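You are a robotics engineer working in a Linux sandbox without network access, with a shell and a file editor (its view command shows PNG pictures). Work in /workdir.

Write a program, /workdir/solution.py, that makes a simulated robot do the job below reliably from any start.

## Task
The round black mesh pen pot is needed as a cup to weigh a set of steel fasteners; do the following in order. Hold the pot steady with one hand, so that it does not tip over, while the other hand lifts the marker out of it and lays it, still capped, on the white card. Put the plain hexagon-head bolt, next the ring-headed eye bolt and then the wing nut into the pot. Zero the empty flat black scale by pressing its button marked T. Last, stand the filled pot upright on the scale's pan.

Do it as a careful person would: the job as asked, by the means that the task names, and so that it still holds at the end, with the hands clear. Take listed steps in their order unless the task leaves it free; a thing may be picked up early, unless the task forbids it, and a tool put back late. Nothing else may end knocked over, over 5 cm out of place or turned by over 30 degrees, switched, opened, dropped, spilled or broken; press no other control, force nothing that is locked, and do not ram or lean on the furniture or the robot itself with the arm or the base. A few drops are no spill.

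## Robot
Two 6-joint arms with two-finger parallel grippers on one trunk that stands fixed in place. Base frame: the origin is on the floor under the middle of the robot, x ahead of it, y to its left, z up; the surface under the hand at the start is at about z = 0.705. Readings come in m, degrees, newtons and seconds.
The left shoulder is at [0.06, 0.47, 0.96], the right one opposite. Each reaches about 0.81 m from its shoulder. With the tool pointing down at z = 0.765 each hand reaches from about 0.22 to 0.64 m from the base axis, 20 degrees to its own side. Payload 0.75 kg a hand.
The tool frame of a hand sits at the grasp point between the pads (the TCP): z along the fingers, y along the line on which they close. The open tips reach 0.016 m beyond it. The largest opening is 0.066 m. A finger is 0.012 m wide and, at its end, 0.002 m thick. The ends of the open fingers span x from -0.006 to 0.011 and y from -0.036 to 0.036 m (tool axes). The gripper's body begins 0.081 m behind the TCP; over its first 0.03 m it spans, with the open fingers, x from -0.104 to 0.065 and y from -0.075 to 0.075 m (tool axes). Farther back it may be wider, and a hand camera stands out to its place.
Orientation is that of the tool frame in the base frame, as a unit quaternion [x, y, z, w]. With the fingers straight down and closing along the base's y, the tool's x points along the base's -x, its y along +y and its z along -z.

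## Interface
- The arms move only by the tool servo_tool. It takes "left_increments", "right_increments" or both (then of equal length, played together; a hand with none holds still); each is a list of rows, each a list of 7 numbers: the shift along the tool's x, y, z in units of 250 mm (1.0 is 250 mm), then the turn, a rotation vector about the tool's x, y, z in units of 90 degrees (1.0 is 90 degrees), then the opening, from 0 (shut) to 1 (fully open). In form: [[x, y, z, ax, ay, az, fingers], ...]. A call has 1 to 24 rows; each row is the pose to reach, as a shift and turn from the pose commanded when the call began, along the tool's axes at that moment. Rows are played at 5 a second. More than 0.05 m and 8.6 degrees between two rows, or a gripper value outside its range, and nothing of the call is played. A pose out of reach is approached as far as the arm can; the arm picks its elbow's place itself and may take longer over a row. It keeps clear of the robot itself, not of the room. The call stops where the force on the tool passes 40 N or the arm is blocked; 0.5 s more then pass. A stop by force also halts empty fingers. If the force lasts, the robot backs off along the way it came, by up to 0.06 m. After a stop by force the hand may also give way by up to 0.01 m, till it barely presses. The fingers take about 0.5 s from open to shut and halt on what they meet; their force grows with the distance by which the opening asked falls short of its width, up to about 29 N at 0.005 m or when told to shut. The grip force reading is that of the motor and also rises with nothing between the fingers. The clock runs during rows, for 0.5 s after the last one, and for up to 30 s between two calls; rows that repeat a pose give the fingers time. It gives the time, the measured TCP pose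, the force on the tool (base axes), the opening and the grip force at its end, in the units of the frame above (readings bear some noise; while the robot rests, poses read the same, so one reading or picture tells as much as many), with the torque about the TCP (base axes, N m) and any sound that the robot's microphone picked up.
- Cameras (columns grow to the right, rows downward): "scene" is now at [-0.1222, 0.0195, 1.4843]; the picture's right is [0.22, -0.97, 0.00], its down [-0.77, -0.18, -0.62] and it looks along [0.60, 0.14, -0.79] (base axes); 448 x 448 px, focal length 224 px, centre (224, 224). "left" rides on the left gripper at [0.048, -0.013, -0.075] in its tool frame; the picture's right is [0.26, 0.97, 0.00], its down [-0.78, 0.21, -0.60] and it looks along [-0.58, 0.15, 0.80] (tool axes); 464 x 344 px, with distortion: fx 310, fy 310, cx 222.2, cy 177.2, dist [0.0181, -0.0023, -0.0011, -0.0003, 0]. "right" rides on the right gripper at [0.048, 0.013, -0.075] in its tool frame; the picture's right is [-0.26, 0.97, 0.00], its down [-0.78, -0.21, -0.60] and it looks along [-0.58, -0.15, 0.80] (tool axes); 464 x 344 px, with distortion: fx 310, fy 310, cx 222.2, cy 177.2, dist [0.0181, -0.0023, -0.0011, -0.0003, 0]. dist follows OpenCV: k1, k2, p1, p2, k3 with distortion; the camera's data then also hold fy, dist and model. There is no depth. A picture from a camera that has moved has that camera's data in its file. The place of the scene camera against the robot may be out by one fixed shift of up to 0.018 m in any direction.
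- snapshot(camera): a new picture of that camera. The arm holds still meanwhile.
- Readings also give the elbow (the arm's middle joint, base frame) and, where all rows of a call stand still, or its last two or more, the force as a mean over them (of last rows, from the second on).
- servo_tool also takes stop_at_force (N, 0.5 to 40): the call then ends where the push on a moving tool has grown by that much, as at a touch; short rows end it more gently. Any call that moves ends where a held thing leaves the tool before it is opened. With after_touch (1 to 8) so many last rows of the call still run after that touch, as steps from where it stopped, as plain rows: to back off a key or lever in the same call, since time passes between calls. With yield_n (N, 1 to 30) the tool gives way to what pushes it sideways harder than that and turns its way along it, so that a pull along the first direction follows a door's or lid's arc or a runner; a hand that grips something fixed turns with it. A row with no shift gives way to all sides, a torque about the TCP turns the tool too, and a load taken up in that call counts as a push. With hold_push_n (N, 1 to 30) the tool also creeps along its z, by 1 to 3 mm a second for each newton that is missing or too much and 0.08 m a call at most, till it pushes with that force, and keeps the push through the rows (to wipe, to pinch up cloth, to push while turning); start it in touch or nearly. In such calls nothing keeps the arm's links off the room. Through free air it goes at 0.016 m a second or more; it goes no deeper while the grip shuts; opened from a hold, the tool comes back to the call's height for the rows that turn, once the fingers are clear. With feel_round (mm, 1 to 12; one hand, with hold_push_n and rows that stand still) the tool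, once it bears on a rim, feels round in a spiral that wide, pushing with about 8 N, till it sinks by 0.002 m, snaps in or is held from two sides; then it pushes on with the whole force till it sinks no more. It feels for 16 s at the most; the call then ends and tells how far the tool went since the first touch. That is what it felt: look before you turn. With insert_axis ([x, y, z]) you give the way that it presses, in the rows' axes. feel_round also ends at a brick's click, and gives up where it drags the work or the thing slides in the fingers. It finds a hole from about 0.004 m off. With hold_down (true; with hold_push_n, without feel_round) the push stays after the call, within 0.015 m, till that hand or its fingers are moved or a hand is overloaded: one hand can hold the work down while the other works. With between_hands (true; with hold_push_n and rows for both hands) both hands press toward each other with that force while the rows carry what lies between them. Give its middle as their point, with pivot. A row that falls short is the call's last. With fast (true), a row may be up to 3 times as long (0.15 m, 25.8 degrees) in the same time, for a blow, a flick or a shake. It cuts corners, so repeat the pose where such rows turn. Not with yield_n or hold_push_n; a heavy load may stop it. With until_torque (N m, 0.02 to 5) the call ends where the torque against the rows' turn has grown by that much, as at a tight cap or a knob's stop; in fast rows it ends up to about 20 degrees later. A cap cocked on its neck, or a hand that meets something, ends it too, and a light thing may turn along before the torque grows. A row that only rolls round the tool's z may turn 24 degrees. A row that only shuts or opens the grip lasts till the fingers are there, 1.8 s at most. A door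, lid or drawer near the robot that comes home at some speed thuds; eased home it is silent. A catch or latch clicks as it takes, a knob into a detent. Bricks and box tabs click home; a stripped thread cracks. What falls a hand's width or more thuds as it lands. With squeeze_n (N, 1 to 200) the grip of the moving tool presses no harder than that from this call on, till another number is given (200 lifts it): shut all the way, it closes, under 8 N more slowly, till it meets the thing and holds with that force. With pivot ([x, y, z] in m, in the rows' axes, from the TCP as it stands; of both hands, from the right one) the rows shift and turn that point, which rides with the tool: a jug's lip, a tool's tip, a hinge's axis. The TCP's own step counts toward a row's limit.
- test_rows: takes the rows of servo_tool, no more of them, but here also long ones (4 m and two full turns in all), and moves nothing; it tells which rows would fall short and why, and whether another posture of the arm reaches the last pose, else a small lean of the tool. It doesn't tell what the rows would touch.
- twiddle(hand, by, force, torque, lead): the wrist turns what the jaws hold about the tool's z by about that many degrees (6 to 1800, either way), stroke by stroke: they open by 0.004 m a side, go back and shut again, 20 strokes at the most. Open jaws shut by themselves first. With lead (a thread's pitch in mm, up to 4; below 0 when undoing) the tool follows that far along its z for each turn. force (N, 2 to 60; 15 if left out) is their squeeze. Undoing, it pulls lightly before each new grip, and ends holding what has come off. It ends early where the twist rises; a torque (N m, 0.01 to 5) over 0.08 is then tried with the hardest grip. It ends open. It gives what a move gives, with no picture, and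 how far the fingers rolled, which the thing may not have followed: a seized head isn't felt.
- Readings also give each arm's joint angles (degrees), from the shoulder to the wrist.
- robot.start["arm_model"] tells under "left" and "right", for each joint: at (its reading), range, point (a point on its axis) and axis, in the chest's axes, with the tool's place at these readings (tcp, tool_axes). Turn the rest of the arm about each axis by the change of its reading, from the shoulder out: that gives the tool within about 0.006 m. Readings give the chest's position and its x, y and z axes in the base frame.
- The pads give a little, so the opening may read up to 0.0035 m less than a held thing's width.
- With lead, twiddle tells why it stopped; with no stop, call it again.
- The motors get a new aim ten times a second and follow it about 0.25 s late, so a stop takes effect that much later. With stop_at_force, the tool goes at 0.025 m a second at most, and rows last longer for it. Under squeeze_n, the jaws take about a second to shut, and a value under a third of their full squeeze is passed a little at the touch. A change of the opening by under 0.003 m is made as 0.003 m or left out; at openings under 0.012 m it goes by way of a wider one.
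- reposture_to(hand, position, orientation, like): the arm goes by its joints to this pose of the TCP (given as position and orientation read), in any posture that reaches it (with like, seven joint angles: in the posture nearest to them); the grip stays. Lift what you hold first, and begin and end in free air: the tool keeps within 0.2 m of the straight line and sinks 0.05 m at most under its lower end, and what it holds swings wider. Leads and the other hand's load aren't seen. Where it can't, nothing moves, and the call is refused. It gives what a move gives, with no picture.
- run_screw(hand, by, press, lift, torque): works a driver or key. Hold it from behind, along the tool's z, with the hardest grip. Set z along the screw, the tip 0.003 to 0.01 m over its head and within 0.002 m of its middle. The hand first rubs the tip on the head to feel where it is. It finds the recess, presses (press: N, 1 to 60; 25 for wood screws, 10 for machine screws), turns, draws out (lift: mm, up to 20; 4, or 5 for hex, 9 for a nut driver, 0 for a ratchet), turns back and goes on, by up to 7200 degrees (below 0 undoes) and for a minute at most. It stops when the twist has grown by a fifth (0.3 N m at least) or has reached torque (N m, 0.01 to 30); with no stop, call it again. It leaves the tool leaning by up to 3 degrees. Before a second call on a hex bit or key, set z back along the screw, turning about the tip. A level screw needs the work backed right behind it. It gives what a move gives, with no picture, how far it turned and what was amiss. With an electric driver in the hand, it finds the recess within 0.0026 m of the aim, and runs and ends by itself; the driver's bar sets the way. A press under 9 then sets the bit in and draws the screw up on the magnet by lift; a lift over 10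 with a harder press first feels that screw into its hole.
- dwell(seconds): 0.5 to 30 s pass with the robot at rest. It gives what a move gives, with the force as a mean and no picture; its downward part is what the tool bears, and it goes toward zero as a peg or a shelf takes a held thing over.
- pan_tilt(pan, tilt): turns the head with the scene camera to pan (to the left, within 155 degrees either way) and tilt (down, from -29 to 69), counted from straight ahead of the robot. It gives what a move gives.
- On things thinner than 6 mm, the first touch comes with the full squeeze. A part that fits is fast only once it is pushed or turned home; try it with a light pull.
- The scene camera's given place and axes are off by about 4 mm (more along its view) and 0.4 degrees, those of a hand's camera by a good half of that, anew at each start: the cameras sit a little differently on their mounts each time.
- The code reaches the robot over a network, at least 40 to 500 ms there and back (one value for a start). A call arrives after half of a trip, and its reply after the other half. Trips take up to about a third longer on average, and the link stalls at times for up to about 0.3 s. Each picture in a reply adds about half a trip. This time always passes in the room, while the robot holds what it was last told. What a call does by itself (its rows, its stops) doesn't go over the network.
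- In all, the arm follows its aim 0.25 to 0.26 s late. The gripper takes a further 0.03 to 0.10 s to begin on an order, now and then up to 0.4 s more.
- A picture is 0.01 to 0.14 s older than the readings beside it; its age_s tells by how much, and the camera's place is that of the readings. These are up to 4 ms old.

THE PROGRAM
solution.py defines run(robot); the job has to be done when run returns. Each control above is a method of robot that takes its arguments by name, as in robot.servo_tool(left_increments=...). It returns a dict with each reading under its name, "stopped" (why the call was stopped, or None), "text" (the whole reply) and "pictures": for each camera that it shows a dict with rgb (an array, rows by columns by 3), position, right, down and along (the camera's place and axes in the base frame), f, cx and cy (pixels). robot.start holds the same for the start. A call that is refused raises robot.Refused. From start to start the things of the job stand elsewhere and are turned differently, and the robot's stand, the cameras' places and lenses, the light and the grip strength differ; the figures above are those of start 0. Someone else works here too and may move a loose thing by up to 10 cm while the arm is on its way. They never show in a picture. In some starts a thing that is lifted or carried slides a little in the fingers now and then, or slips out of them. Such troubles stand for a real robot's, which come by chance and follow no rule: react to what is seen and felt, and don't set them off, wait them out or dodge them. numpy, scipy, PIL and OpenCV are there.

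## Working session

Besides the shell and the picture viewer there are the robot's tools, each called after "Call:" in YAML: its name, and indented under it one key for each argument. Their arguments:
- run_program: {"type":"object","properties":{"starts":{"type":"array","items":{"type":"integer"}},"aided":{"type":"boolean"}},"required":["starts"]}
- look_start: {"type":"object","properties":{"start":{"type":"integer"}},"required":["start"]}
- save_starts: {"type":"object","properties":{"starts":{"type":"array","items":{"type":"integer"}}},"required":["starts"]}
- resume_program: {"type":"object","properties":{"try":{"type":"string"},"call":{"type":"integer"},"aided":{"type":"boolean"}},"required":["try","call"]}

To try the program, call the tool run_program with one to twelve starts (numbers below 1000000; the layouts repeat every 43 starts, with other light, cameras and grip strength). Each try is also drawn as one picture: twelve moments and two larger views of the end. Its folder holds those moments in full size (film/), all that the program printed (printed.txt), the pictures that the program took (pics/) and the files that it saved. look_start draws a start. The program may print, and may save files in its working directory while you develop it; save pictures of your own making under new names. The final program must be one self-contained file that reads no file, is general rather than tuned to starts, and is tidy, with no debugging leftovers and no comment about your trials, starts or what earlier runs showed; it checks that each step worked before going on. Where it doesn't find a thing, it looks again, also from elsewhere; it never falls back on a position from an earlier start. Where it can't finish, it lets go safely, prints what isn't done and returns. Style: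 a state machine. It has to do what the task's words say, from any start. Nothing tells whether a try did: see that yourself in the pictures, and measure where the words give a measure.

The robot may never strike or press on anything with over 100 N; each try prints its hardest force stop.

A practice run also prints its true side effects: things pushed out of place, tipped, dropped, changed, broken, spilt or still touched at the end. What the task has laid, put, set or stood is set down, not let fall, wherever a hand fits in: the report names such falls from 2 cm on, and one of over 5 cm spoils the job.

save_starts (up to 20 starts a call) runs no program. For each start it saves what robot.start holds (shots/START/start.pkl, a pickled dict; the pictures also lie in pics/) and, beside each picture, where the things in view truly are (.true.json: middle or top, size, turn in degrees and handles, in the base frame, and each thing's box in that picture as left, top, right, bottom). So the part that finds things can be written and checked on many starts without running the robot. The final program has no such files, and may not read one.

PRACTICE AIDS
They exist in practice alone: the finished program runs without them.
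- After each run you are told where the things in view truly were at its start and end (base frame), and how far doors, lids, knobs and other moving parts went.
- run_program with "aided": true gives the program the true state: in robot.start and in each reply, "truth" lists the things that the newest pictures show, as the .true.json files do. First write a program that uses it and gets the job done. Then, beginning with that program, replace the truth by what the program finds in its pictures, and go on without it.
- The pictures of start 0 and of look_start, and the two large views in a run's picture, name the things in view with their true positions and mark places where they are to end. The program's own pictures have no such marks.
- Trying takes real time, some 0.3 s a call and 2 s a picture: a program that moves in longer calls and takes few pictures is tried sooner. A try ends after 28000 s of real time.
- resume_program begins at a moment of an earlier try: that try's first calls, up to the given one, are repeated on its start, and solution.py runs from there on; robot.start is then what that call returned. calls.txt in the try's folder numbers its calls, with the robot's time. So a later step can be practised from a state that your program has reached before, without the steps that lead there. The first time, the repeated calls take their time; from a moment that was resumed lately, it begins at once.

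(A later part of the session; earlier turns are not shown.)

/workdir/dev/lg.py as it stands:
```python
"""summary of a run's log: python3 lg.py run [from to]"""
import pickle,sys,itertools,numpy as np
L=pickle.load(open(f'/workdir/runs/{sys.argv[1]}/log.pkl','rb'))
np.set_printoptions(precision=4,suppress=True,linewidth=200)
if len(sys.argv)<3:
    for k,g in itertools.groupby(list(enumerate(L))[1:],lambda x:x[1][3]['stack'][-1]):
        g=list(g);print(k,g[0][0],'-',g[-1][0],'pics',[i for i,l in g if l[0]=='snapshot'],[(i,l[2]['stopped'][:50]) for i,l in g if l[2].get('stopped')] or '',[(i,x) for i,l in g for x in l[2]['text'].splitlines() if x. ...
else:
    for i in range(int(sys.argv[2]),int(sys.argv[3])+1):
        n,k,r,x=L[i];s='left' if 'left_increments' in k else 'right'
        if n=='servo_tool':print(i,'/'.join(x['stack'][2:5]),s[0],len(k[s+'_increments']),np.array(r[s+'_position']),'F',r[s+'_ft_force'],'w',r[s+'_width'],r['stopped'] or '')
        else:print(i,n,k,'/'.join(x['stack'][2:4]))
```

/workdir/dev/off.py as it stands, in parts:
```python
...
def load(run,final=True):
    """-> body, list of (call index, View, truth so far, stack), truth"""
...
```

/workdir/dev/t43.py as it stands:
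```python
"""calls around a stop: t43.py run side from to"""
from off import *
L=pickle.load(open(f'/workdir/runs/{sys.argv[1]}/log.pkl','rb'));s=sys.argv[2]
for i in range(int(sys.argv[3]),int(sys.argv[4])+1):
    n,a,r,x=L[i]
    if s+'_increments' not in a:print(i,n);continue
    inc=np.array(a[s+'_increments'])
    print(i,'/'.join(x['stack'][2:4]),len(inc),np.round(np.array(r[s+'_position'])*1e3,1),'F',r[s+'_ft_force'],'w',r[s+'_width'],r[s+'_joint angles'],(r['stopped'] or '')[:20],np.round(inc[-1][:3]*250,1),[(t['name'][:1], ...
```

```bash
cd /workdir; cat parts/p8_job.py
```

```text
# ---------------------------------------------------------------------------------------------
# The job
# ---------------------------------------------------------------------------------------------

State = Enum("State", "SURVEY FIND_MARKER HOLD_POT TAKE_MARKER PICK_MARKER LAY_MARKER CHECK_MARKER END_MARKER "
                      "FIND_FASTENER PICK_FASTENER MOVE_POT INSERT_FASTENER CHECK_FASTENER ZERO_SCALE WEIGH_POT "
                      "CHECK_POT DONE")
# The state that follows a setback; where none is named the same state is tried again.
AFTER_SETBACK = {State.HOLD_POT: State.FIND_MARKER, State.TAKE_MARKER: State.FIND_MARKER,
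                 State.PICK_MARKER: State.FIND_MARKER, State.CHECK_MARKER: State.FIND_MARKER,
                 State.PICK_FASTENER: State.FIND_FASTENER, State.CHECK_FASTENER: State.FIND_FASTENER,
                 State.MOVE_POT: State.FIND_FASTENER, State.WEIGH_POT: State.CHECK_POT}
STEPS = {"marker": "the marker is not on the card", "bolt": "the bolt is not in the pot",
         "eye bolt": "the eye bolt is not in the pot", "wing nut": "the wing nut is not in the pot",
         "scale": "the scale is not zeroed", "pot": "the pot is not on the scale"}
SURVEY_LOOKS = 7        # with each hand
MOST_SETBACKS = 8       # in one step
CAP_WITH_RIM = 0.0204   # the opening from which the fingers have caught the pot's rim along with the cap
AWKWARD = 9.0           # the cost of a fastener's plan from which the pot is rather moved first

Fetch = namedtuple("Fetch", "cost grip")


class Job(Worker):
    """The state machine. Each state is the method of its name, which gives the next state."""

    def __init__(self, robot):
        super().__init__(robot)
        # A fit on a picture that shows nothing usable fails with one of the last two.
        self.troubles = (Setback, robot.Refused, ValueError, LookupError)
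        self.steps = list(STEPS)   # what is still to do
        self.setbacks = Counter()
        self.sightings, self.survey_views = [], []
        self.lost_at = {}          # where things were last in a hand
        self.carry = None          # a planned move of the pot
        self.pot_moves = Counter()
        self.covered = 0.0         # the share of the pot's floor that was covered after the last fastener

    def run(self):
        state = State.SURVEY
        while state != State.DONE and self.setbacks[self.steps[0]] <= MOST_SETBACKS:
            try:
                state = getattr(self, state.name.lower())()
            except self.troubles as trouble:
                print(f"{state.name}: {trouble}")
                self.setbacks[self.steps[0]] += 1
                self.carefully(self.recover)
                state = AFTER_SETBACK.get(state, state)
        self.leave()
        print("Not done: " + "; ".join(STEPS[step] for step in self.steps) if self.steps else "The job is done.")

    def finish_step(self):
        self.steps.pop(0)
        self.alarms.clear()

    def carefully(self, action, arms=None):
        """Do something with each arm, twice if the first try fails."""
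        for arm in arms or self.arms.values():
            for _ in range(2):
                try:
                    action(arm)
                    break
                except self.troubles as trouble:
                    print(trouble)

    def recover(self, arm):
        """After a setback: notice what has slipped, stand a lifted pot back, and return to free air."""
        if arm.held:
            arm.set_fingers(0)
        if arm.held and not arm.fits(arm.held):
            self.lost_at[arm.held] = arm.fingertips
            self.bench.doubt(arm.pose[0], 0.2)
            self.doubted |= {arm.held} & {"pot"}
            arm.way_out = arm.way_out or (arm.pose[0] + 0.03 * UP, arm.pose[1])
            arm.release(0.02)
        if arm.held != "pot":
            arm.rise()
        elif len(arm.load) or self.setbacks["marker"] % 3 == 0 and not self.holding("marker"):
            self.put_back(arm)

    def leave(self):
        for name in (*FASTENERS, "marker", "pot"):
            if arm := self.holding(name):
                self.carefully(self.put_back, [arm])
        self.carefully(self.park)

    # Calibration

    def survey(self):
        """Let both hands look at the scale, the pot and the card in many postures, and calibrate by that."""
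        for arm in self.arms.values():
            self.park(arm)
        self.body.call("pan_tilt", pan=(0, 12, -12)[self.setbacks["marker"] % 3], tilt=50)
        scene = self.body.look("scene")
        self.sightings += [s for name in CONVINCING if (s := sight(scene, name))]
        rough = {name: outline_guesses(scene, name)[0] for name in ("scale", "pot")}
        rough.update({s.thing.name: s.thing for s in self.sightings if s.view is scene})
        self.survey_views.append(scene)
        marks = {side: FingerMarks(self.survey_with(arm, rough)) for side, arm in self.arms.items()}
        things, kept = calibrate(self.body.cameras, self.sightings, marks)
        counts = Counter(s.view.camera.name for s in kept)
        if not {"scale", "pot"} <= set(things) or min(counts[side] for side in SIDES) < 6:
            raise Setback("too little was seen to calibrate the arms")
        for camera in self.body.cameras.values():
            camera.calibrated = True
        self.things.update(things)
        views = [s.view for s in kept if s.thing.name == "pot"]
        self.bench.marker = marker_in_pot(views, things["pot"])
        for view in self.survey_views:
            self.bench.take_in(view)
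        return State.HOLD_POT if self.bench.marker.score >= STANDING_SCORE else State.FIND_MARKER

    def survey_with(self, arm, rough):
        views = []
        arm.order = FULL_OPENING
        used = [view.q for view in self.survey_views if view.camera is arm.camera]
        for k in range(3 * SURVEY_LOOKS):
            if len(views) == SURVEY_LOOKS:
                break
            target = list(rough.values())[k % len(rough)].p
            try:
                plan = plan_survey_look(arm, self.space(arm), target, used + [view.q for view in views])
                self.go(arm, plan.p, plan.R)
            except NoWay:
                continue
            views.append(self.body.look(arm.side))
            for name in CONVINCING:
                if sighting := sight(views[-1], name, rough.get(name), 0.12):
                    self.sightings.append(sighting)
                    rough.setdefault(name, sighting.thing)
        if not views:
            raise Setback(f"the {arm.side} hand cannot look at the things")
        self.survey_views += views
        return views

    # The marker

    def find_marker(self):
        if self.holding("marker"):
            return State.LAY_MARKER
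        if "marker" not in self.lost_at or not self.search_marker(self.lost_at["marker"], 3):
            if not self.bench.potted:
                marker = marker_in_pot(self.study_marker(None), self.things["pot"])
                self.bench.marker = marker if marker.score >= STANDING_SCORE else None
            if self.bench.marker:
                return State.TAKE_MARKER if self.holding("pot") else State.HOLD_POT
            if not self.search_marker(self.lost_at.get("marker", self.things["pot"].p), 14):
                raise Setback("the marker cannot be found")
        self.locate("card")
        return State.END_MARKER if self.marker_on_card() else State.PICK_MARKER

    def marker_on_card(self):
        """Just after laying it, its middle has to be well inside the card's edges."""
        card, marker = self.things["card"], self.things["marker"]
        margin = (0.01, 0.004) if self.bench.potted else (0.03, 0.014)
        return np.all(np.abs((marker.p - card.p) @ card.axes)[:2] < np.subtract(CARD_HALF, margin))

    def takings(self, arm):
        return plan_takings(self.space(arm, "marker"), self.space(arm, "marker", "table"), self.bench.marker,
                            self.known("card"))

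    def hold_pot(self):
        plan = cheapest(lambda arm: plan_hold(self.space(arm, "pot"), self.things["pot"], self.bench.marker,
                                              self.takings(self.body.other(arm))), self.arms.values())
        self.pinch(plan, (GENTLE_SQUEEZE, 2 * GENTLE_SQUEEZE))
        return State.TAKE_MARKER

    def take_marker(self):
        holder = self.holding("pot")
        arm = self.body.other(holder)
        views, pot = self.study_marker([arm]), self.things["pot"]
        planned = self.bench.marker = marker_in_pot(views, pot)
        try:
            takings = self.takings(arm)
            cost = costs_beside(takings, holder.obstacles())
            best = self.space(arm).best(takings.p, takings.R, cost, "take the marker beside the other hand")
        except NoWay:
            self.park(arm)
            self.put_back(holder)
            raise
        (before, at, _, lifted, laid), R = best.p, best.R[0]
        arm.order = MARKER_OPENING
        self.go(arm, before, R)
        arm.slide(before, R)
        marker = self.bench.marker = marker_in_pot(views + [self.body.look(arm.side)], pot)
        shift = marker.point(MARKER_HOLD) - planned.point(MARKER_HOLD)
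        if marker.score < STANDING_SCORE or np.linalg.norm(shift) > 0.012:
            raise Setback("the marker is not where it was")
        arm.way_out = before, R
        for higher in (0.0, 0.004):
            arm.slide(at + shift + higher * marker.axis, R, speed=0.01, within=0.002)
            arm.grip("marker", (GENTLE_SQUEEZE, FULL_SQUEEZE))
            if higher or arm.width < CAP_WITH_RIM:
                break
            arm.release(MARKER_OPENING - arm.width)
        holder.check_hold()
        arm.load, arm.rest = held_marker(marker, *arm.pose), (laid, best.R[-1])
        arm.way_out, self.bench.marker = (lifted + shift, R), None
        arm.slide(*arm.way_out, speed=0.01, within=0.008)
        arm.way_out = None
        arm.check_hold()
        return State.LAY_MARKER

    def pick_marker(self):
        marker, card = self.things["marker"], self.known("card")

        def fetch(grip):
            space = self.space(self.arms[grip.side], "marker", "table")
            laying = space.best(*laying_poses(space, card, held_points(marker, grip.p, grip.R)), "reach the card")
            return Fetch(grip.cost + laying.cost, grip)

        self.lost_at["marker"] = marker.p
        self.pick(cheapest(fetch, self.grips(marker)).grip, marker)
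        return State.LAY_MARKER

    def lay_marker(self):
        if not (arm := self.holding("marker")):
            return State.FIND_MARKER
        space = self.space(arm, "table")
        p, R, cost = laying_poses(space, self.known("card", [arm]), arm.load)
        plan = space.best(p, R, cost + 0.2 * travel(inverse(arm.side, p, R), arm.q), "reach the card")
        arm.rest = plan.p, plan.R
        self.approach(plan, 0.05)
        arm.check_hold()
        self.set_down(arm, plan.p + self.confirm(arm, "card"), plan.R)
        self.lost_at["marker"] = self.things["card"].p
        return State.CHECK_MARKER

    def check_marker(self):
        card = self.known("card")
        view = self.look_at(card.p, "card")
        marker = self.things["marker"] = marker_lying(view, card.p)
        if not self.update(view, "card"):
            self.locate("card")
        if marker.score < LYING_SCORE or not self.marker_on_card():
            del self.things["marker"]
            raise Setback("the marker is not seen on the card")
        self.bench.take_in(view)
        return State.END_MARKER

    def end_marker(self):
        if holder := self.holding("pot"):
            self.park(self.body.other(holder))
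            self.put_back(holder)
        self.finish_step()
        return State.FIND_FASTENER if self.steps else State.DONE

    # The fasteners

    def grips(self, thing):
        """The few best ways in which the free hands can take a thing from the table."""
        plans = [plan._replace(cost=plan.cost + 3 * self.misses[thing.name, arm.side])
                 for arm in self.free_arms(thing.p) for plan in grip_plans(self.space(arm, thing.name, "table"), thing)]
        return sorted(plans, key=lambda plan: plan.cost)[:5]

    def plan_fetch(self, thing):
        """The grip with which a fastener is best brought into the pot."""
        def fetch(grip):
            insertion = plan_insertion(self.space(self.arms[grip.side], thing.name, "pot"), self.things["pot"],
                                       held_points(thing, grip.p, grip.R), GRIPS[thing.form].thickness)
            return Fetch(grip.cost + insertion.cost, grip)

        return cheapest(fetch, self.grips(thing))

    def plan_carry_to(self, goal):
        return cheapest(lambda arm: plan_carry(self.space(arm, "pot"), self.things["pot"], goal), self.arms.values())

    def plan_making_room(self, thing):
        """The move of the pot after which a fastener is fetched best; its cost is that of both."""
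        pot = self.things["pot"]

        def move(goal):
            carry = self.plan_carry_to(goal)
            self.things["pot"] = Thing("pot", carry.foot, 0.0)
            try:
                return carry._replace(cost=3.0 + 0.3 * carry.cost + self.plan_fetch(thing).cost)
            finally:
                self.things["pot"] = pot

        return cheapest(move, self.bench.places_for_pot())

    def find_fastener(self):
        name = self.steps[0]
        if self.holding(name):
            return State.INSERT_FASTENER
        pot, lost_at = self.known("pot"), self.lost_at.get(name)
        off_pot = level_distance(lost_at, pot.p) if lost_at is not None and lost_at[2] > TABLE + 0.04 else np.inf
        if off_pot < 0.07 and self.pot_has_gained(name):
            return self.count_in(name)
        found, glimpses = self.search(name, pot.p, 0.25) if lost_at is None else self.search(name, lost_at, 0.12)
        if found := found or self.bench.agreed_place(glimpses):
            self.things[name] = found
            return State.PICK_FASTENER
        if off_pot < POT_INSIDE:   # it left the hand over the pot's mouth and is nowhere on the table
            return self.count_in(name)
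        raise Setback(f"the {name} cannot be found")

    def pick_fastener(self):
        thing = self.things[self.steps[0]]
        plans = []
        for planner in (self.plan_fetch, self.plan_making_room)[:1 if self.pot_moves[thing.name] > 1 else 2]:
            with suppress(NoWay):
                plans += [planner(thing)] if not plans or plans[0].cost > AWKWARD else []
        if not plans:
            raise Setback(f"neither hand can bring the {thing.name} to the pot")
        plan = min(plans, key=lambda plan: plan.cost)
        if isinstance(plan, Carry):
            self.carry = plan
            return State.MOVE_POT
        self.lost_at[thing.name] = thing.p
        self.pick(plan.grip, thing)
        return State.INSERT_FASTENER

    def move_pot(self):
        self.carry_pot(self.carry)
        self.pot_moves[self.steps[0]] += 1
        return State.FIND_FASTENER

    def insert_fastener(self):
        if not (arm := self.holding(self.steps[0])):
            return State.FIND_FASTENER
        pot = self.known("pot")
        plan = plan_insertion(self.space(arm, "pot"), pot, arm.load, arm.width)
        hover = pot.p[2] + POT_HEIGHT + 0.02 - place(plan.p, plan.R, arm.points())[:, 2].min()
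        self.approach(plan, hover, above=(hover + 0.025) * UP)
        arm.check_hold()
        p = plan.p + self.confirm(arm, "pot")
        arm.slide(p + (hover - 0.012) * UP, plan.R, within=0.002)
        arm.slide(p, plan.R, speed=0.008)
        last_look = Sighting(self.body.look("scene"), pot)
        if last_look.in_sight >= 8 and last_look.support < 0:
            self.raise_alarm("pot")
        arm.check_hold()
        self.lost_at[arm.held] = arm.fingertips
        arm.release(letting_go(arm.load, arm.width) - arm.width)
        arm.rise()
        return State.CHECK_FASTENER

    def check_fastener(self):
        """A fastener that was let go in the pot may be hidden by the others; then it must not lie round it."""
        name = self.steps[0]
        if not self.pot_has_gained(name):
            pot = self.things["pot"]
            self.bench.doubt(pot.p, 0.18)
            found, _ = self.search(name, pot.p, 0.1, 7)
            if found and found.shift_from(pot) < 0.22:
                raise Setback(f"the {name} lies beside the pot")
        return self.count_in(name)

    def pot_has_gained(self, name):
        """Whether more of the pot's floor is covered than before, and the fastener is not seen on the table."""
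        sighting = self.locate("pot")
        covered = covered_floor(sighting.view, sighting.thing)
        gained = covered is not None and covered > self.covered + 0.035 and name not in self.things
        self.covered = covered if gained else self.covered
        return gained

    def count_in(self, name):
        self.bench.potted.append(name)
        self.things.pop(name, None)
        self.finish_step()
        return State.FIND_FASTENER if self.steps[0] in FASTENERS else State.ZERO_SCALE

    # The scale

    def zero_scale(self):
        scale = self.locate("scale").thing
        plan = cheapest(lambda arm: plan_press(self.space(arm, "scale"), scale), self.arms.values())
        arm = self.approach(plan, 0.04, 0.0)
        p = plan.p + self.confirm(arm, "scale", BUTTON_AT)
        self.body.sounds.clear()
        arm.lower(p, plan.R, until="click")
        for _ in range(6):
            if not self.body.heard("click"):
                arm.push_down(0.0015)
        arm.push_down(0.003)
        arm.rise()
        if not self.body.heard("click"):
            raise Setback("the button did not click")
        self.finish_step()
        return State.WEIGH_POT

    def weigh_pot(self):
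        if self.things["pot"].p[2] == TABLE:
            self.locate("pot")
        pan = self.known("scale").point(*PAN_AT, SCALE_HEIGHT)
        try:
            carry = self.plan_carry_to(pan)
        except NoWay:
            self.carry_pot(cheapest(self.plan_carry_to, self.bench.places_for_pot()))
            raise
        self.carry_pot(carry, "scale")
        return State.CHECK_POT

    def check_pot(self):
        shunned = []
        for _ in range(2):
            view = self.look_at(self.known("scale").p, "scale", shunned=shunned)
            self.update(view, "scale")
            scale = self.things["scale"]
            pan = scale.point(*PAN_AT, SCALE_HEIGHT)
            pot = pot_on_scale(view, pan)
            if pot.score >= RIM_SCORE and np.all(np.abs((pot.p - scale.p) @ scale.axes)[:2] < SCALE_HALF):
                self.things["pot"] = pot
                break
            shunned.append(unit(view.pose()[0] - pan))
        else:
            self.things["pot"] = Thing("pot", self.things["pot"].p, 0.0)
        if self.things["pot"] is not pot or np.linalg.norm(pot.p - pan) > 0.035:
            self.setbacks["pot"] += 1
            return State.WEIGH_POT
        self.finish_step()
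        self.steps.append("marker")   # it has to be on the card still
        return State.CHECK_MARKER


def run(robot):
    Job(robot).run()
```

```bash
cd /workdir; cat parts/p6_motion.py; cd dev; python3 lg.py 028_start330 | tail -42
```

```text
# ---------------------------------------------------------------------------------------------
# Moving
# ---------------------------------------------------------------------------------------------

STEP = 0.003
GENTLE_SQUEEZE, FULL_SQUEEZE = 6, 200
FIRM_GRIP = 16   # newtons that the full squeeze has to reach
GRIP_WIDTHS = {"pot": (0.001, 0.015), "marker": (0.012, 0.024), "bolt": (0.005, 0.021), "eye bolt": (0.003, 0.012),
               "wing nut": (0.001, 0.022)}


class Arm:
    """One arm, moved in true coordinates: readings are corrected by the learnt joint offsets.

    The soft joints rest off their command. That difference (the lead) is kept through a move and
    trimmed by the readings afterwards.
    """

    def __init__(self, body, side):
        self.body, self.side = body, side
        self.camera = Camera(side)
        self.command = self.read_pose()
        self.order = self.width        # the opening that was last asked for
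        self.held = None               # the name of what the fingers hold
        self.load = NO_LOAD            # and its corners, in the tool frame
        self.rest = None               # a pose in which that thing would stand or lie safely
        self.way_out = None            # a pose in free air that the hand can slide back to
        self.stops = []                # postures in which the arm has been stopped; plans avoid them

    def reading(self, name):
        return self.body.readings[f"{self.side}_{name}"]

    def read_pose(self):
        return np.array(self.reading("position")), Rotation.from_quat(self.reading("orientation")).as_matrix()

    @property
    def width(self):
        return float(self.reading("width"))

    @property
    def offsets(self):
        return self.camera.errors[:6]

    @property
    def q(self):
        return inverse(self.side, *self.read_pose()) + self.offsets

    @property
    def pose(self):
        return forward(self.side, self.q)

    @property
    def fingertips(self):
        p, R = self.pose
        return p + R @ FINGER_END

    @property
    def lead(self):
        return inverse(self.side, *self.command) + self.offsets - self.q

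    def points(self):
        return np.vstack([hand_points(max(self.width, self.order)), self.load])

    def obstacles(self):
        return arm_obstacles(self.side, self.q, self.width)

    def play(self, path, speed, rest=2, patience=2, **options):
        """Command the joint angles of a path, in rows of at most `speed` metres.

        A stretched arm goes slowly, and more slowly still once its own friction has stopped it.
        """
        corners = [inverse(self.side, *self.command)] + [q - self.offsets for q in path]
        fine = np.vstack(corners[:1] + [np.linspace(a, b, 2 + int(np.abs(b - a).max() / (0.25 * DEG)))[1:]
                                        for a, b in zip(corners, corners[1:])])
        fine[:, 2] = np.maximum(fine[:, 2], UPPER_BEND + 8 * DEG)
        p, R = forward(self.side, fine)
        effort = np.cumsum(np.max([np.linalg.norm(np.diff(p, axis=0), axis=1) / speed,
                                   Rotation.from_matrix(flip(R[:-1]) @ R[1:]).magnitude() / (7.5 * DEG),
                                   np.abs(np.diff(np.minimum(fine[:, 2], STRETCHED))) / ((0.5 + patience) * DEG)], 0))
        marks = np.linspace(0, effort[-1], int(effort[-1]) + 2)[1:]
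        rows = list(np.minimum(np.searchsorted(effort, marks), len(effort) - 1) + 1) + [-1] * rest
        while rows:
            batch, rows = rows[:24], rows[24:]
            p0, R0 = self.command
            increments = [[*map(float, (p[i] - p0) @ R0 / 0.25), *map(float, spin_of(R0.T @ R[i]) / (90 * DEG)),
                           float(np.clip(self.order / FULL_OPENING, 0, 1))] for i in batch]
            reply = self.body.call("servo_tool", **{f"{self.side}_increments": increments}, **options)
            self.command = p[batch[-1]], R[batch[-1]]
            if reply["stopped"] or f"{self.side} hand out of reach" in reply["text"]:
                self.command = self.read_pose()
                reason = reply["stopped"] or "out of reach"
                if not patience or "force" not in reason or self.q[2] > STRETCHED:
                    self.stops += [self.q] * ("held thing" not in reason)
                    raise Setback(f"the {self.side} arm has stopped: {reason}")
                ahead = fine[travel(fine + self.offsets, self.q).argmin():] + self.offsets
                return self.play(ahead, speed / 2, rest, patience - 1, **options)

    def lead_toward(self, q):
        """The lead for a move to q: the shoulder starts only once its slack is taken up."""
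        lead, change = self.lead, q[1] - self.q[1]
        if change > 0.1 * DEG:
            lead[1] = max(lead[1], 0.3 * DEG)
        elif change < -0.1 * DEG:
            lead[1] = min(lead[1], -1.2 * DEG)
        return lead

    def swing(self, path):
        """Move by the joints through the given postures."""
        self.play([q - (0, 0.5 * DEG, 0, 0, 0, 0) for q in path], 0.035)

    def slide(self, p, R, speed=0.015, within=0.003, tries=3):
        """Move in a straight line, then trim until the hand is within that distance."""
        p0, R0 = self.pose
        t = np.linspace(0, 1, 9)[1:, None]
        path = inverse(self.side, p0 + t * (p - p0), R0 @ spin(t * spin_of(R0.T @ R)))
        goal = path[-1]
        if np.abs(np.diff(np.vstack([self.q, path]), axis=0)).max() > 40 * DEG:
            raise Setback(f"the {self.side} wrist cannot follow a straight line here")
        self.play(path + self.lead_toward(goal), speed)
        for _ in range(tries):
            if np.linalg.norm(self.pose[0] - p) < within:
                break
            self.play([self.q + 0.8 * (goal - self.q) + self.lead_toward(goal)], speed)

    def lower(self, p, R, above=0.008, below=0.008, ease=0.0, until=None):
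        """Come down in small steps onto something that is expected in this pose, and rest on it.

        The steps begin that far above the pose, or at 0 where the hand is. The higher it stalls, the
        more often it has to, since the joints may stick. The command is left `ease` higher than where the
        hand came to bear. A sound may end the move sooner. Gives the height of the hand over the pose.
        """
        if above:
            self.slide(p + above * UP, R, speed=0.01, tries=1)
        stalls, free_lead = 0, self.lead_toward(inverse(self.side, self.pose[0] - 0.01 * UP, R))
        for _ in range(int((above + below) / STEP) + 6):
            height = self.pose[0][2] - p[2]
            if height < -below:
                break
            self.slide(p + (height - STEP) * UP, R, tries=0)
            if until and self.body.heard(until):
                return self.pose[0][2] - p[2]
            if height - (self.pose[0][2] - p[2]) > STEP / 3:
                stalls, free_lead = 0, self.lead
            elif (stalls := stalls + 1) > np.clip(height // STEP, 0, 2):
                self.play([inverse(self.side, self.pose[0] + ease * UP, R) + free_lead], 0.01, rest=1)
                return self.pose[0][2] - p[2]
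        raise Setback(f"the {self.side} hand met nothing where it came down")

    def settle(self):
        """Take back the shoulder's lead, so that the hand cannot creep upward while it waits."""
        self.play([self.q + self.lead * (1, 0, 1, 1, 1, 1)], 0.01, rest=1)

    def push_down(self, depth):
        p, R = forward(self.side, self.q + self.lead)
        self.play([inverse(self.side, p - depth * UP, R)], 0.01, rest=1)

    def rise(self):
        """Go back to free air."""
        if self.way_out:
            way_out, self.way_out = self.way_out, None
            self.slide(*way_out, within=0.015, tries=2)

    def set_fingers(self, opening, **options):
        self.order = float(np.clip(opening, 0, FULL_OPENING))
        self.play([self.q + self.lead], 0.01, rest=3, **options)

    def grip(self, name, squeezes=(FULL_SQUEEZE,)):
        """Shut the fingers on a thing, with one squeeze after the other, and anew if they stay slack.

        Their width then has to fit the thing. If anything is amiss they open again.
        """
        opening = self.order
        try:
            for squeeze in squeezes:
                self.set_fingers(0, squeeze_n=squeeze)
            for _ in range(2):
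                if self.fits(name) and self.reading("gripper_force") < min(0.6 * squeezes[-1], FIRM_GRIP):
                    self.set_fingers(self.width + 0.005)
                    self.set_fingers(0)
            if not self.fits(name):
                raise Setback(f"the {self.side} hand did not get hold of the {name}")
        except Setback:
            self.set_fingers(opening, squeeze_n=FULL_SQUEEZE)
            raise
        self.held, self.rest = name, self.pose

    def fits(self, name):
        return GRIP_WIDTHS[name][0] < self.width < GRIP_WIDTHS[name][1]

    def check_hold(self):
        if not self.fits(self.held):
            raise Setback(f"the {self.held} has slipped out of the {self.side} hand")

    def release(self, wider):
        self.held, self.load = None, NO_LOAD
        self.set_fingers(self.width + wider, squeeze_n=FULL_SQUEEZE)


class Body:
    """The robot with its latest readings."""

    def __init__(self, robot):
        self.robot = robot
        self.readings = dict(robot.start)
        self.sounds = []
        self.arms = {side: Arm(self, side) for side in SIDES}
        self.cameras = {"scene": Camera("scene"), **{side: arm.camera for side, arm in self.arms.items()}}

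    def call(self, control, **arguments):
        reply = getattr(self.robot, control)(**arguments)
        self.readings.update(reply)
        self.sounds += [line for line in reply["text"].splitlines() if line.startswith("heard")]
        return reply

    def look(self, name):
        return View(self.cameras[name], self.call("snapshot", camera=name)["pictures"][name], self.arms)

    def heard(self, sound):
        return any(sound in line for line in self.sounds)

    def other(self, arm):
        return self.arms[SIDES[1 - SIDES.index(arm.side)]]
survey 1 - 40 pics [4, 6, 8, 11, 13, 16, 18, 21, 24, 27, 30, 33, 35, 38, 40]  
hold_pot 41 - 53 pics [45]  
take_marker 54 - 68 pics [55, 57, 62]  
lay_marker 69 - 84 pics [72]  
check_marker 85 - 86 pics [86]  
end_marker 87 - 89 pics []  
find_fastener 90 - 95 pics [91, 95]  
pick_fastener 96 - 107 pics [99]  
insert_fastener 108 - 119 pics [110, 116]  
check_fastener 120 - 123 pics [123]  
find_fastener 124 - 126 pics [126]  
pick_fastener 127 - 136 pics [130]  
insert_fastener 137 - 146 pics [140, 143]  
check_fastener 147 - 150 pics [150]  
find_fastener 151 - 152 pics [152]  
pick_fastener 153 - 166 pics [155] [(165, 'stopped in row 4 (left hand): the held thing left ')] 
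carefully 167 - 167 pics []  
find_fastener 168 - 183 pics [169, 171, 173, 175, 177, 179, 181, 183]  
leave 184 - 184 pics []  
```

```bash
cd /workdir/dev; python3 t43.py 028_start330 left 152 168 "wing nut"; python3 pics.py 028_start330 3 1.0 152 155 169
```

```text
152 snapshot
153 route/go 15 [667.7 169.8 809.9] F [-22.0, 14.4, 4.0] w 0.0297 [28.7, 54.8, 0.0, 58.6, -16.6, 29.4, 66.5]  [-21.4 -10.2  42.1] []
154 approach/pick 6 [667.1 169.6 758.2] F [-21.3, 13.6, 7.4] w 0.0297 [28.8, 60.5, 0.0, 57.8, -20.1, 24.8, 69.4]  [25.4 21.1 40.2] []
155 snapshot
156 lower/pick 5 [667.6 169.3 735. ] F [-17.4, 11.5, 8.1] w 0.0297 [28.8, 63.6, 0.0, 56.3, -21.5, 23.3, 71.4]  [11.1  9.1 18.6] []
157 lower/pick 3 [667.7 169.2 732. ] F [-19.8, 11.6, 8.5] w 0.0297 [28.8, 64.0, 0.0, 56.1, -21.6, 23.2, 71.5]  [1.2 1.  2.6] []
158 lower/pick 3 [669.1 168.4 729.3] F [-21.7, 12.7, 9.2] w 0.0297 [28.8, 64.7, 0.0, 55.3, -21.7, 23.2, 71.6]  [1.3 1.1 2.5] []
159 lower/pick 3 [669.1 167.4 727.8] F [-18.5, 12.9, 7.1] w 0.0297 [28.9, 64.9, 0.0, 55.3, -22.1, 22.7, 72.2]  [1.9 2.2 1.5] []
160 lower/pick 3 [669.5 167.6 727.7] F [-19.6, 11.4, 8.3] w 0.0294 [28.9, 65.0, 0.0, 55.2, -22.7, 22.7, 72.8]  [1.4 3.1 1.3] []
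161 pick/pick_fastener 2 [669.6 167.3 727.6] F [-23.8, 15.1, 10.0] w 0.0297 [29.0, 65.2, 0.0, 54.6, -22.4, 23.6, 72.4]  [-0.8 -2.2  0.5] []
162 pick/pick_fastener 4 [668.6 167.4 725.3] F [-14.1, 8.6, 7.5] w 0.0189 [29.0, 65.4, 0.0, 54.5, -22.1, 23.6, 71.9]  [ 0. -0.  0.] []
163 lower/pick 3 [669.5 166.7 725.5] F [-8.2, 3.5, 7.1] w 0.0189 [28.9, 65.5, 0.0, 54.5, -21.8, 23.2, 71.9]  [1.  2.9 1.7] []
164 pick/pick_fastener 2 [670.9 166.  725.5] F [-24.9, 14.8, 9.7] w 0.0189 [28.9, 65.9, 0.0, 53.7, -21.4, 23.6, 71.5]  [-0.8 -3.3 -0. ] []
165 grip/pick 4 [672.6 165.8 726.2] F [-5.0, 2.4, -0.3] w 0.0 [28.9, 66.1, 0.0, 53.2, -21.2, 23.6, 71.7] stopped in row 4 (le [-0.  0.  0.] []
166 grip/pick 4 [672.4 165.5 726.2] F [-4.9, 2.1, 0.0] w 0.0189 [28.9, 66.1, 0.0, 53.1, -20.9, 23.6, 71.6]  [-0. -0. -0.] []
167 rise/recover 9 [668.6 168.5 799.6] F [23.4, -12.9, -9.9] w 0.0189 [28.9, 56.1, 0.0, 58.2, -18.2, 28.4, 67.3]  [-42.5 -36.4 -71.8] []
168 route/go 14 [642.2 151.4 828.2] F [4.0, -3.2, -8.6] w 0.0658 [26.6, 53.9, 0.0, 53.3, 10.4, 43.3, 127.1]  [  7.8 -22.2 -37. ] []
```

View /workdir/dev/s.png

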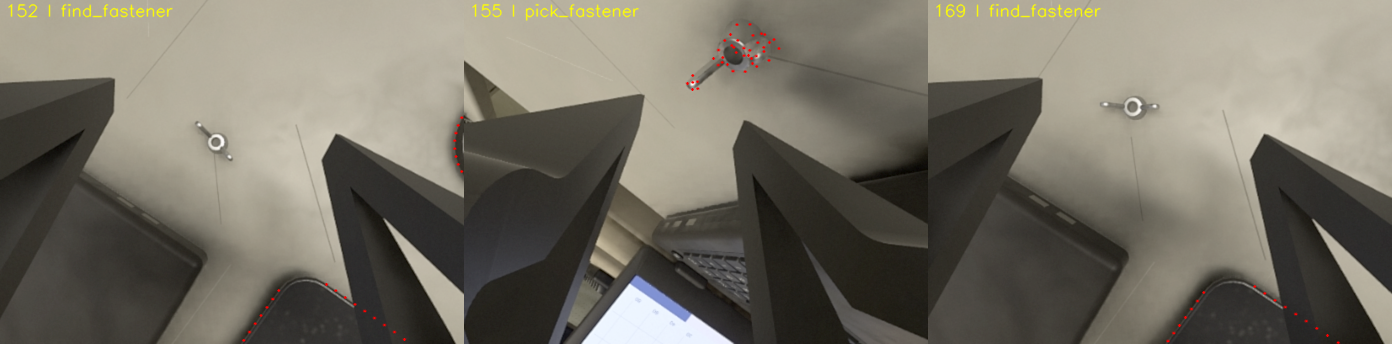

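```bash
cd /workdir/dev; cat t47.py; cat t49.py; cat t43.py; python3 - <<'E'
import pickle,glob
s=pickle.load(open(sorted(glob.glob('../shots/*/start.pkl'))[0],'rb'))
for j in s['arm_model']['left']['joints'] if 'joints' in s['arm_model']['left'] else s['arm_model']['left'].items(): print(j)
E
cat harness.py 2>/dev/null | head -60; ls
```

```text
"""every table grip of a batch: distance, alpha, pitch, roll, skew, outcome"""
from off import *
D=S.DEG
rows=[]
for d in sum([sorted(glob.glob('/workdir/runs/%s_*'%b)) for b in sys.argv[1:]],[]):
    try:L=pickle.load(open(d+'/log.pkl','rb'))
    except Exception:continue
    prev=False
    for i,(n,k,r,x) in enumerate(L):
        now=bool(x and 'grip' in x['stack'] and 'pick' in x['stack'])
        if now and not prev:
            s='left' if 'left_increments' in k else 'right';name=x['step'][0]
            if name not in x['things']:prev=now;continue
            p,yaw,_=x['things'][name];r0=L[i-1][2]
            q=S.inverse(s,np.array(r0[s+'_position']),S.Rotation.from_quat(r0[s+'_orientation']).as_matrix())+x['errors'][s][0][:6];tp,R=S.forward(s,q)
            al=np.cross(R[:,1],S.UP);al=S.unit(al)*np.sign(al@S.heading(yaw));sk=np.degrees(np.arctan2(np.cross(S.heading(yaw),al)[2],al@S.heading(yaw)))
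            rad=S.unit((p-S.SHOULDER[s])*(1,1,0));alpha=np.degrees(np.arccos(rad@S.heading(yaw)))
            rows.append((abs(R[2,1]),'%s %4d %-8s %s d %.3f alpha %3.0f pitch %3.0f roll %2.0f skew %3.0f w %.1f %s'%(d[-12:],i,name,s[0],S.level_distance(p,S.SHOULDER[s]),alpha,np.degrees(np.arcsin(-R[:,2]@al)),np.degrees(np.arcsin(abs(R[2,1]))),sk,1e3*r[s+'_width'],'' if r[s+'_width']>.001 else 'MISS')))
        prev=now
print(len(rows))
for _,t in sorted(rows):
    if _>.15 or 'MISS' in t:print(t)
"""far grips: where the rod truly lay against the fingertips when they shut"""
from off import *
D=S.DEG
for d in sum([sorted(glob.glob('/workdir/runs/%s_*'%b)) for b in sys.argv[1:]],[]):
    L=pickle.load(open(d+'/log.pkl','rb'));prev=False;T={}
    for i,(n,k,r,x) in enumerate(L):
        now=bool(x and 'grip' in x['stack'] and 'pick' in x['stack'])
        if now and not prev and x['step'][0] in ('bolt','eye bolt'):
            s='left' if 'left_increments' in k else 'right';name=x['step'][0]
            def pose(r):
                q=S.inverse(s,np.array(r[s+'_position']),S.Rotation.from_quat(r[s+'_orientation']).as_matrix())+x['errors'][s][0][:6];return S.forward(s,q)
            def low(r):
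                p,R=pose(r);return 1e3*(S.place(p,R,S.finger_corners(r[s+'_width'])[:,0].reshape(-1,3))[:,2].min()-.705)
            p,R=pose(L[i-1][2]);t=T.get(name);e=p+R@S.FINGER_END
            off=1e3*(np.array(t['centre'])+S.GRIPS[name].spot*S.heading(np.radians(t['yaw']))-e)@S.unit(R[:,1]*(1,1,0))*np.sign(R[2,1]) if t else np.nan
            j=i
            while j+1<len(L) and 'pick' in L[j+1][3]['stack']:j+=1
            print(d[-7:],i,name[0],'roll %2.0f'%np.degrees(np.arcsin(abs(R[2,1]))),'low before %.1f after %.1f'%(low(L[i-1][2]),low(r)),'off(up side+) %.1f'%off,'w',[round(1e3*L[m][2][s+'_width'],1) for m in range(i,j+1)],'f',r[s+'_gripper_force'],'Fz',L[i-1][2][s+'_ft_force'][2],[L[m][2]['stopped'][11:60] for m in range(i,j+1) if L[m][2]['stopped']], round(1e3*(pose(L[j][2])[0][2]-p[2])))
        for t in r.get('truth',[]):T[t['name']]=t
        prev=now
"""calls around a stop: t43.py run side from to"""
from off import *
L=pickle.load(open(f'/workdir/runs/{sys.argv[1]}/log.pkl','rb'));s=sys.argv[2]
for i in range(int(sys.argv[3]),int(sys.argv[4])+1):
    n,a,r,x=L[i]
    if s+'_increments' not in a:print(i,n);continue
    inc=np.array(a[s+'_increments'])
    print(i,'/'.join(x['stack'][2:4]),len(inc),np.round(np.array(r[s+'_position'])*1e3,1),'F',r[s+'_ft_force'],'w',r[s+'_width'],r[s+'_joint angles'],(r['stopped'] or '')[:20],np.round(inc[-1][:3]*250,1),[(t['name'][:1],t['centre'],t.get('tilt')) for t in r.get('truth',[]) if t['name'] in sys.argv[5:]])
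('at', [50.55, 9.8, 0.0, 84.84, 0.01, 86.0, 50.52])
('range', [[-175.0, 175.0], [-104.0, 70.0], [0.0, 0.0], [2.0, 178.0], [-175.0, 175.0], [-105.0, 126.0], [-175.0, 175.0]])
('point', [[0.06, 0.47, -0.048], [0.06, 0.47, 0.0], [0.06, 0.47, 0.0], [0.1297, 0.3853, 0.2855], [0.2564, 0.2313, 0.2693], [0.3197, 0.1544, 0.2612], [0.319, 0.1553, 0.1565]])
('axis', [[0.0, 0.0, -1.0], [0.7722, 0.6354, 0.0], [0.0, 0.0, 0.0], [0.7722, 0.6354, 0.0], [-0.6333, 0.7696, 0.0809], [0.7721, 0.6354, -0.0001], [0.0073, -0.0086, 0.9999]])
('slides', [False, False, False, False, False, False, False])
('tcp', [0.3184, 0.1561, 0.0615])
('tool_axes', [[-1.0, -0.0003, 0.0065], [-0.0003, 1.0, 0.0086], [-0.0065, 0.0086, -0.9999]])
import pickle, sys, traceback, time
np.set_printoptions(precision=3,suppress=True,linewidth=200)
LOG=[];JOB=[]
class Tap:
    def __init__(s,r):s.r=r;s.start=r.start;s.Refused=r.Refused;s.truth={};LOG.append(('start',{},r.start,None));s.note(r.start)
    def note(s,r):
        for t in r.get('truth',[]):s.truth[t['name']]=t
    def __getattr__(s,n):
        f=getattr(s.r,n)
        def g(**k):
            r=f(**k);s.note(r);fr=sys._getframe(1);st=[]
            while fr:st.append(fr.f_code.co_name);fr=fr.f_back
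            j=JOB[0];b=j.body;m=j.bench.marker
            LOG.append((n,k,r,dict(stack=st[1:st.index('run')],errors={c:(v.errors.copy(),v.calibrated) for c,v in b.cameras.items()},
                things={n:(t.p.copy(),t.yaw,t.score) for n,t in j.things.items()},marker=m and (m.top,m.axis,m.score),step=j.steps[:1],
                arms={n:(a.held,a.load.copy()) for n,a in b.arms.items()})))
            return r
        return g
def run(robot):
    t0=time.process_time();tap=Tap(robot);j=Job(tap);JOB.append(j)
    try:j.run()
    except Exception:print(traceback.format_exc()[-1200:])
    pickle.dump(LOG,open('log.pkl','wb'))
    print('calls',len(LOG),'pics',sum(l[0]=='snapshot' for l in LOG),'cpu',round(time.process_time()-t0),'moves',sum(j.pot_moves.values()))
build.py
cal.py
cal2.py
clean_v1.py
draw.py
drop.py
e1.py
e10.py
e11.py
e12.py
e13.py
e14.py
e2.py
e3.py
e4.py
e5.py
e6.py
e7.py
e8.py
e9.py
ed.py
endpics.py
err0.py
f1.py
far.py
fing.py
force.py
fr.py
harness.py
kin.py
lg.py
lint.py
m0.png
m1.png
m2.png
mont.py
o.png
o0.txt
o1.txt
off.py
old_p5.py
ortho.py
pics.py
raw.py
s.png
s1.png
s2.png
sheet.py
shift.py
skip.py
summ.py
t1.py
t10.py
t11.py
t12.py
t13.py
t14.py
t15.py
t16.py
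t17.py
t18.py
t19.py
t2.py
t20.py
t21.py
t22.py
t23.py
t24.py
t25.py
t26.py
t27.py
t28.py
t29.py
t3.py
t30.py
t31.py
t32.py
t33.py
t34.py
t35.py
t36.py
t37.py
t38.py
t39.py
t4.py
t40.py
t41.py
t42.py
t43.py
t44.py
t45.py
t46.py
t47.py
t48.py
t49.py
t5.py
t50.py
t6.py
t7.py
t8.py
t9.py
truths.pkl
vis.py
x1.py
x2.py
x3.py
xlib.py
y1.py
zoom.py
```

```bash
cd /workdir; cat parts/p4a_fasteners.py; grep -n "class Thing" -A48 parts/p2_views.py; cat dev/build.py
```

```text
# ---------------------------------------------------------------------------------------------
# Small things that lie on the table, found by their silhouettes
# ---------------------------------------------------------------------------------------------

def rod(a, b, radius, sides=8):
    """Corners of a round bar from a to b."""
    frame = tool_frame(np.subtract(b, a), np.array([0.0, 0.6, 0.8]))
    circle = ring(radius, 0.0, sides)[0] @ frame.T
    return np.vstack([circle + a, circle + b])


def wing(sign):
    edge = np.array([(0.005, 0.002), (0.012, 0.006), (0.019, 0.013), (0.018, 0.018), (0.014, 0.019), (0.005, 0.009)])
    return np.array([(sign * x, y, z) for x, z in edge for y in (-0.0015, 0.0015)])


EYE = ring(0.012, 0.004, 10)[0] + (-0.0265, 0, 0)
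WING_NUT = [rod((0, 0, 0), (0, 0, 0.009), 0.0065), wing(-1), wing(1)]
# Each shape is a list of convex solids; x runs from a bolt's head to its tip.
SHAPES = {
    "bolt": [rod((-0.029, 0, 0.0085), (-0.022, 0, 0.0085), 0.009), rod((-0.022, 0, 0.008), (0.029, 0, 0.005), 0.005)],
    "eye bolt": [rod(a, b, 0.004, 6) for a, b in zip(EYE, np.roll(EYE, 1, 0))]
                + [rod((-0.013, 0, 0.004), (0.0425, 0, 0.004), 0.004)],
    "wing nut": WING_NUT,
    "tipped wing nut": [solid @ turn(0, 90 * DEG) + (0, -0.0045, 0.0065) for solid in WING_NUT],
    "marker": [rod((x, 0, MARKER_RADIUS), (x + MARKER_LENGTH / 4, 0, MARKER_RADIUS), MARKER_RADIUS)
               for x in MARKER_LENGTH * np.arange(-2, 2) / 4],
}
FASTENERS = ("bolt", "eye bolt", "wing nut")
FORMS = (*FASTENERS, "tipped wing nut")
SHAPE_LEVEL = 0.006


def corners_of(thing):
    return place(thing.p, thing.axes, np.vstack(SHAPES[thing.form]))


def silhouette(form, yaw, slant, cell):
    """A shape as seen along a slanting ray, on the level SHAPE_LEVEL, in cells around its middle."""
    half = int((np.abs(np.vstack(SHAPES[form])).max() + 0.014 * np.linalg.norm(slant)) / cell) + 3
    image = np.zeros((4 * half + 2,) * 2, np.uint8)
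    for solid in SHAPES[form]:
        points = solid @ turn(2, yaw).T
        cells = (points[:, :2] + (points[:, 2:] - SHAPE_LEVEL) * slant) / cell + half
        cv2.fillConvexPoly(image, cv2.convexHull(np.round(16 * cells[:, ::-1] + 4).astype(np.int32)), 255, shift=3)
    return cv2.resize(image, None, fx=0.5, fy=0.5, interpolation=cv2.INTER_AREA).astype(np.float32) / 255


class Oddness:
    """How far each cell of a picture's plan view differs from the bare table round it, from 0 to 1.

    Steel is lighter, darker and bluer than the table. Pixels marked hidden show other known things.
    """

    def __init__(self, view, grid, hidden):
        self.grid, self.eye = grid, view.pose()[0]
        logs = np.log(cv2.GaussianBlur(view.rgb.astype(np.float32), (0, 0), 0.5) + 8)
        layers = [45 * logs.mean(2), 200 * (logs[..., 2] - logs[..., 0]) + 128, 200 * view.shade, 255 * hidden]
        top, valid = view.plan(np.dstack(layers).astype(np.float32), grid, TABLE + SHAPE_LEVEL)
        usual = cv2.medianBlur(np.clip(top[..., :3] + 0.5, 0, 255).astype(np.uint8), 31)
        light = (top[..., 0] - usual[..., 0]) / 45
        blue = (cv2.GaussianBlur(top[..., 1], (0, 0), 0.8) - usual[..., 1]) / 200
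        dark = cv2.morphologyEx((top[..., 2] < 115).astype(np.uint8), cv2.MORPH_OPEN, disc(7))
        valid &= (cv2.dilate(dark, disc(4)) == 0) & (top[..., 3] < 1) & (usual[..., 2] > 125)
        odd = np.clip(np.hypot(light / 0.2, np.maximum(blue, 0) / 0.06) - 0.4, 0, 1)
        front_edge = cv2.morphologyEx((odd > 0.5).astype(np.uint8), cv2.MORPH_OPEN, np.ones((1, 101)))
        front_edge[grid.points(0.0)[..., 0] > DECK_FRONT + 0.02] = 0
        self.valid = valid & (cv2.dilate(front_edge, disc(2)) == 0)
        self.odd = odd * self.valid
        self.glints = (blue > 0.025) & (top[..., 2] > 150) & self.valid

    def slant(self, xy):
        return (xy - self.eye[:2]) / (self.eye[2] - TABLE)

    def match(self, form, turns, chosen, least_shown=0.8):
        """The place and turn in which a shape best covers the chosen odd cells; its score is the overlap."""
        rows, columns = np.nonzero(chosen)
        low = np.maximum((rows.min() - 20, columns.min() - 20), 0)
        part = np.s_[low[0]:rows.max() + 20, low[1]:columns.max() + 20]
        odd, valid = (self.odd * chosen)[part].astype(np.float32), self.valid[part].astype(np.float32)
        slant = self.slant(self.grid.at((rows.mean(), columns.mean())))

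        def fit(yaw):
            shape = silhouette(form, yaw, slant, self.grid.cell)
            common, shown = (cv2.filter2D(image, -1, shape, borderType=cv2.BORDER_CONSTANT) for image in (odd, valid))
            overlap = 2 * common / (odd.sum() + np.maximum(shown, least_shown * shape.sum()))
            i = np.unravel_index(overlap.argmax(), overlap.shape)
            return Thing(form, self.grid.at(low + i), yaw, overlap[i])

        rough = max(map(fit, turns), key=lambda thing: thing.score)
        return max(map(fit, rough.yaw + np.arange(-8, 9, 2) * DEG), key=lambda thing: thing.score)

    def blobs(self):
        """Patches of odd cells that have a fastener's size and glint."""
        patches = cv2.dilate((cv2.GaussianBlur(self.odd, (0, 0), 1.2) > 0.6).astype(np.uint8), disc(3))
        count, labels, stats, middles = cv2.connectedComponentsWithStats(patches)
        for label in range(1, count):
            if (200 < stats[label, 4] < 2600 and stats[label, 2:4].max() < 115
                    and np.linalg.norm(self.slant(self.grid.at(middles[label][::-1]))) < 1.2
                    and self.glints[labels == label].sum() >= 6):
                yield labels == label

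    def fasteners(self):
        found = []
        for blob in self.blobs():
            around = (cv2.dilate(blob.astype(np.uint8), disc(8)) > 0) & ~blob
            bare = (self.valid & (self.odd < 0.3))[around].mean()
            if bare > 0.5:
                matches = [self.match(form, np.arange(0, 360, 12) * DEG, blob) for form in FORMS]
                # Seen aslant, an upright wing nut looks much like a tipped one, and it is the likelier.
                found.append(max(matches, key=lambda thing: thing.score - 0.1 * (thing.form != thing.name)))
                found[-1].whole = self.valid[blob].all() and bare > 0.7
        return found

    def follow(self, fastener):
        """The best match for a fastener near its known place; None if that place is out of sight."""
        shape = silhouette(fastener.form, fastener.yaw, self.slant(fastener.p[:2]), self.grid.cell)
        shift = np.round((fastener.p[:2] - self.grid.low) / self.grid.cell - len(shape) // 2)
        cells = cv2.warpAffine(shape, np.c_[np.eye(2), shift[::-1]], self.grid.shape[::-1]) > 0.5
        if self.valid[cells].mean() < 0.5:
            return None
        return self.match(fastener.form, [fastener.yaw], cv2.dilate(cells.astype(np.uint8), disc(10)) > 0, 0.5)


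def covered_floor(view, pot):
    """The share of the pot's plain floor that things in it cover, in a picture from above."""
    grid, level = Grid.around(pot.p, POT_INSIDE, 0.001), pot.p[2] + POT_FLOOR + 0.003
    top, valid = view.plan(np.log(view.shade + 0.02), grid, level)
    cells, eye = grid.points(level) - pot.p, view.pose()[0] - pot.p
    at_rim = cells + (eye - cells) * (POT_HEIGHT - cells[..., 2:]) / (eye[2] - cells[..., 2:])
    floor = valid & (np.maximum(level_distance(cells), level_distance(at_rim) - 0.004) < POT_INSIDE - 0.005)
    rough = cv2.morphologyEx(top, cv2.MORPH_GRADIENT, disc(1)) > 0.07
    covered = cv2.morphologyEx(rough.astype(np.uint8), cv2.MORPH_CLOSE, disc(2))[floor]
    return covered.mean() if len(covered) > 2000 else None
166:class Thing:
167-    """Where a thing stands: the middle of its foot and its turn about the vertical."""
168-
169-    def __init__(self, form, xy, yaw, score=1.0, level=TABLE):
170-        self.form, self.name = form, form.removeprefix("tipped ")
171-        self.p, self.score = np.array([xy[0], xy[1], level]), score
172-        self.yaw = 0.0 if form == "pot" else float(yaw)
173-        self.whole = True   # whether all of it was in sight
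174-
175-    @property
176-    def axes(self):
177-        return turn(2, self.yaw)
178-
179-    def point(self, x, y, z=0.0):
180-        return self.p + self.axes @ (x, y, z)
181-
182-    def shift_from(self, other):
183-        return np.linalg.norm(self.p - other.p)
184-
185-
186-def rectangle(middle, half, z, corner, spacing):
187-    """Points along the straight sides of a rectangle, with their outward normals."""
188-    points, normals = [], []
189-    for axis, sign in itertools.product((0, 1), (-1, 1)):
190-        span = half[1 - axis] - corner
191-        for t in np.linspace(-span, span, int(2 * span / spacing) + 1):
192-            normal = sign * np.eye(3)[axis]
193-            points.append(np.array([*middle, z]) + normal * half[axis] + t * np.eye(3)[1 - axis])
194-            normals.append(normal)
195-    return np.array(points), np.array(normals)
196-
197-
198-def ring(radius, z, count=48):
199-    normals = heading(np.linspace(0, 2 * np.pi, count, endpoint=False))
200-    return radius * normals + z * UP, normals
201-
202-
203-def outline(points, normals, brighter, facing):
204-    """One level outline. brighter: 1 outside, -1 inside. facing: 1 or -1 if it shows only on the
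205-    side toward or away from the camera, 0 if all round."""
206-    return {"points": points, "normals": normals, "brighter": brighter, "facing": facing}
207-
208-
209-OUTLINES = {
210-    "scale": [outline(*rectangle((0, 0), SCALE_HALF, SCALE_HEIGHT, 0.022, 0.007), 1, -1),
211-              outline(*rectangle(DISPLAY_AT, DISPLAY_HALF, SCALE_HEIGHT, 0.003, 0.004), -1, 0)],
212-    "card": [outline(*rectangle((0, 0), CARD_HALF, CARD_HEIGHT, 0.004, 0.006), -1, 0)],
213-    "pot": [outline(*ring(POT_RADIUS, POT_HEIGHT), 1, -1), outline(*ring(POT_RADIUS, 0.0), 1, 1)],
214-    "marker": [outline(*rectangle((0, 0), (MARKER_LENGTH / 2, MARKER_RADIUS), 0.01, 0.002, 0.005), 1, 0)],
import glob,sys
s='\n\n'.join(open(f).read() for f in sorted(glob.glob('/workdir/parts/p*.py')))
for extra in sys.argv[1:]: s+='\n\n'+open(f'/workdir/dev/{extra}.py').read()
open('/workdir/solution.py','w').write(s.rstrip('\n')+'\n')
compile(s,'solution','exec');print(len(s.splitlines()),'lines')
```

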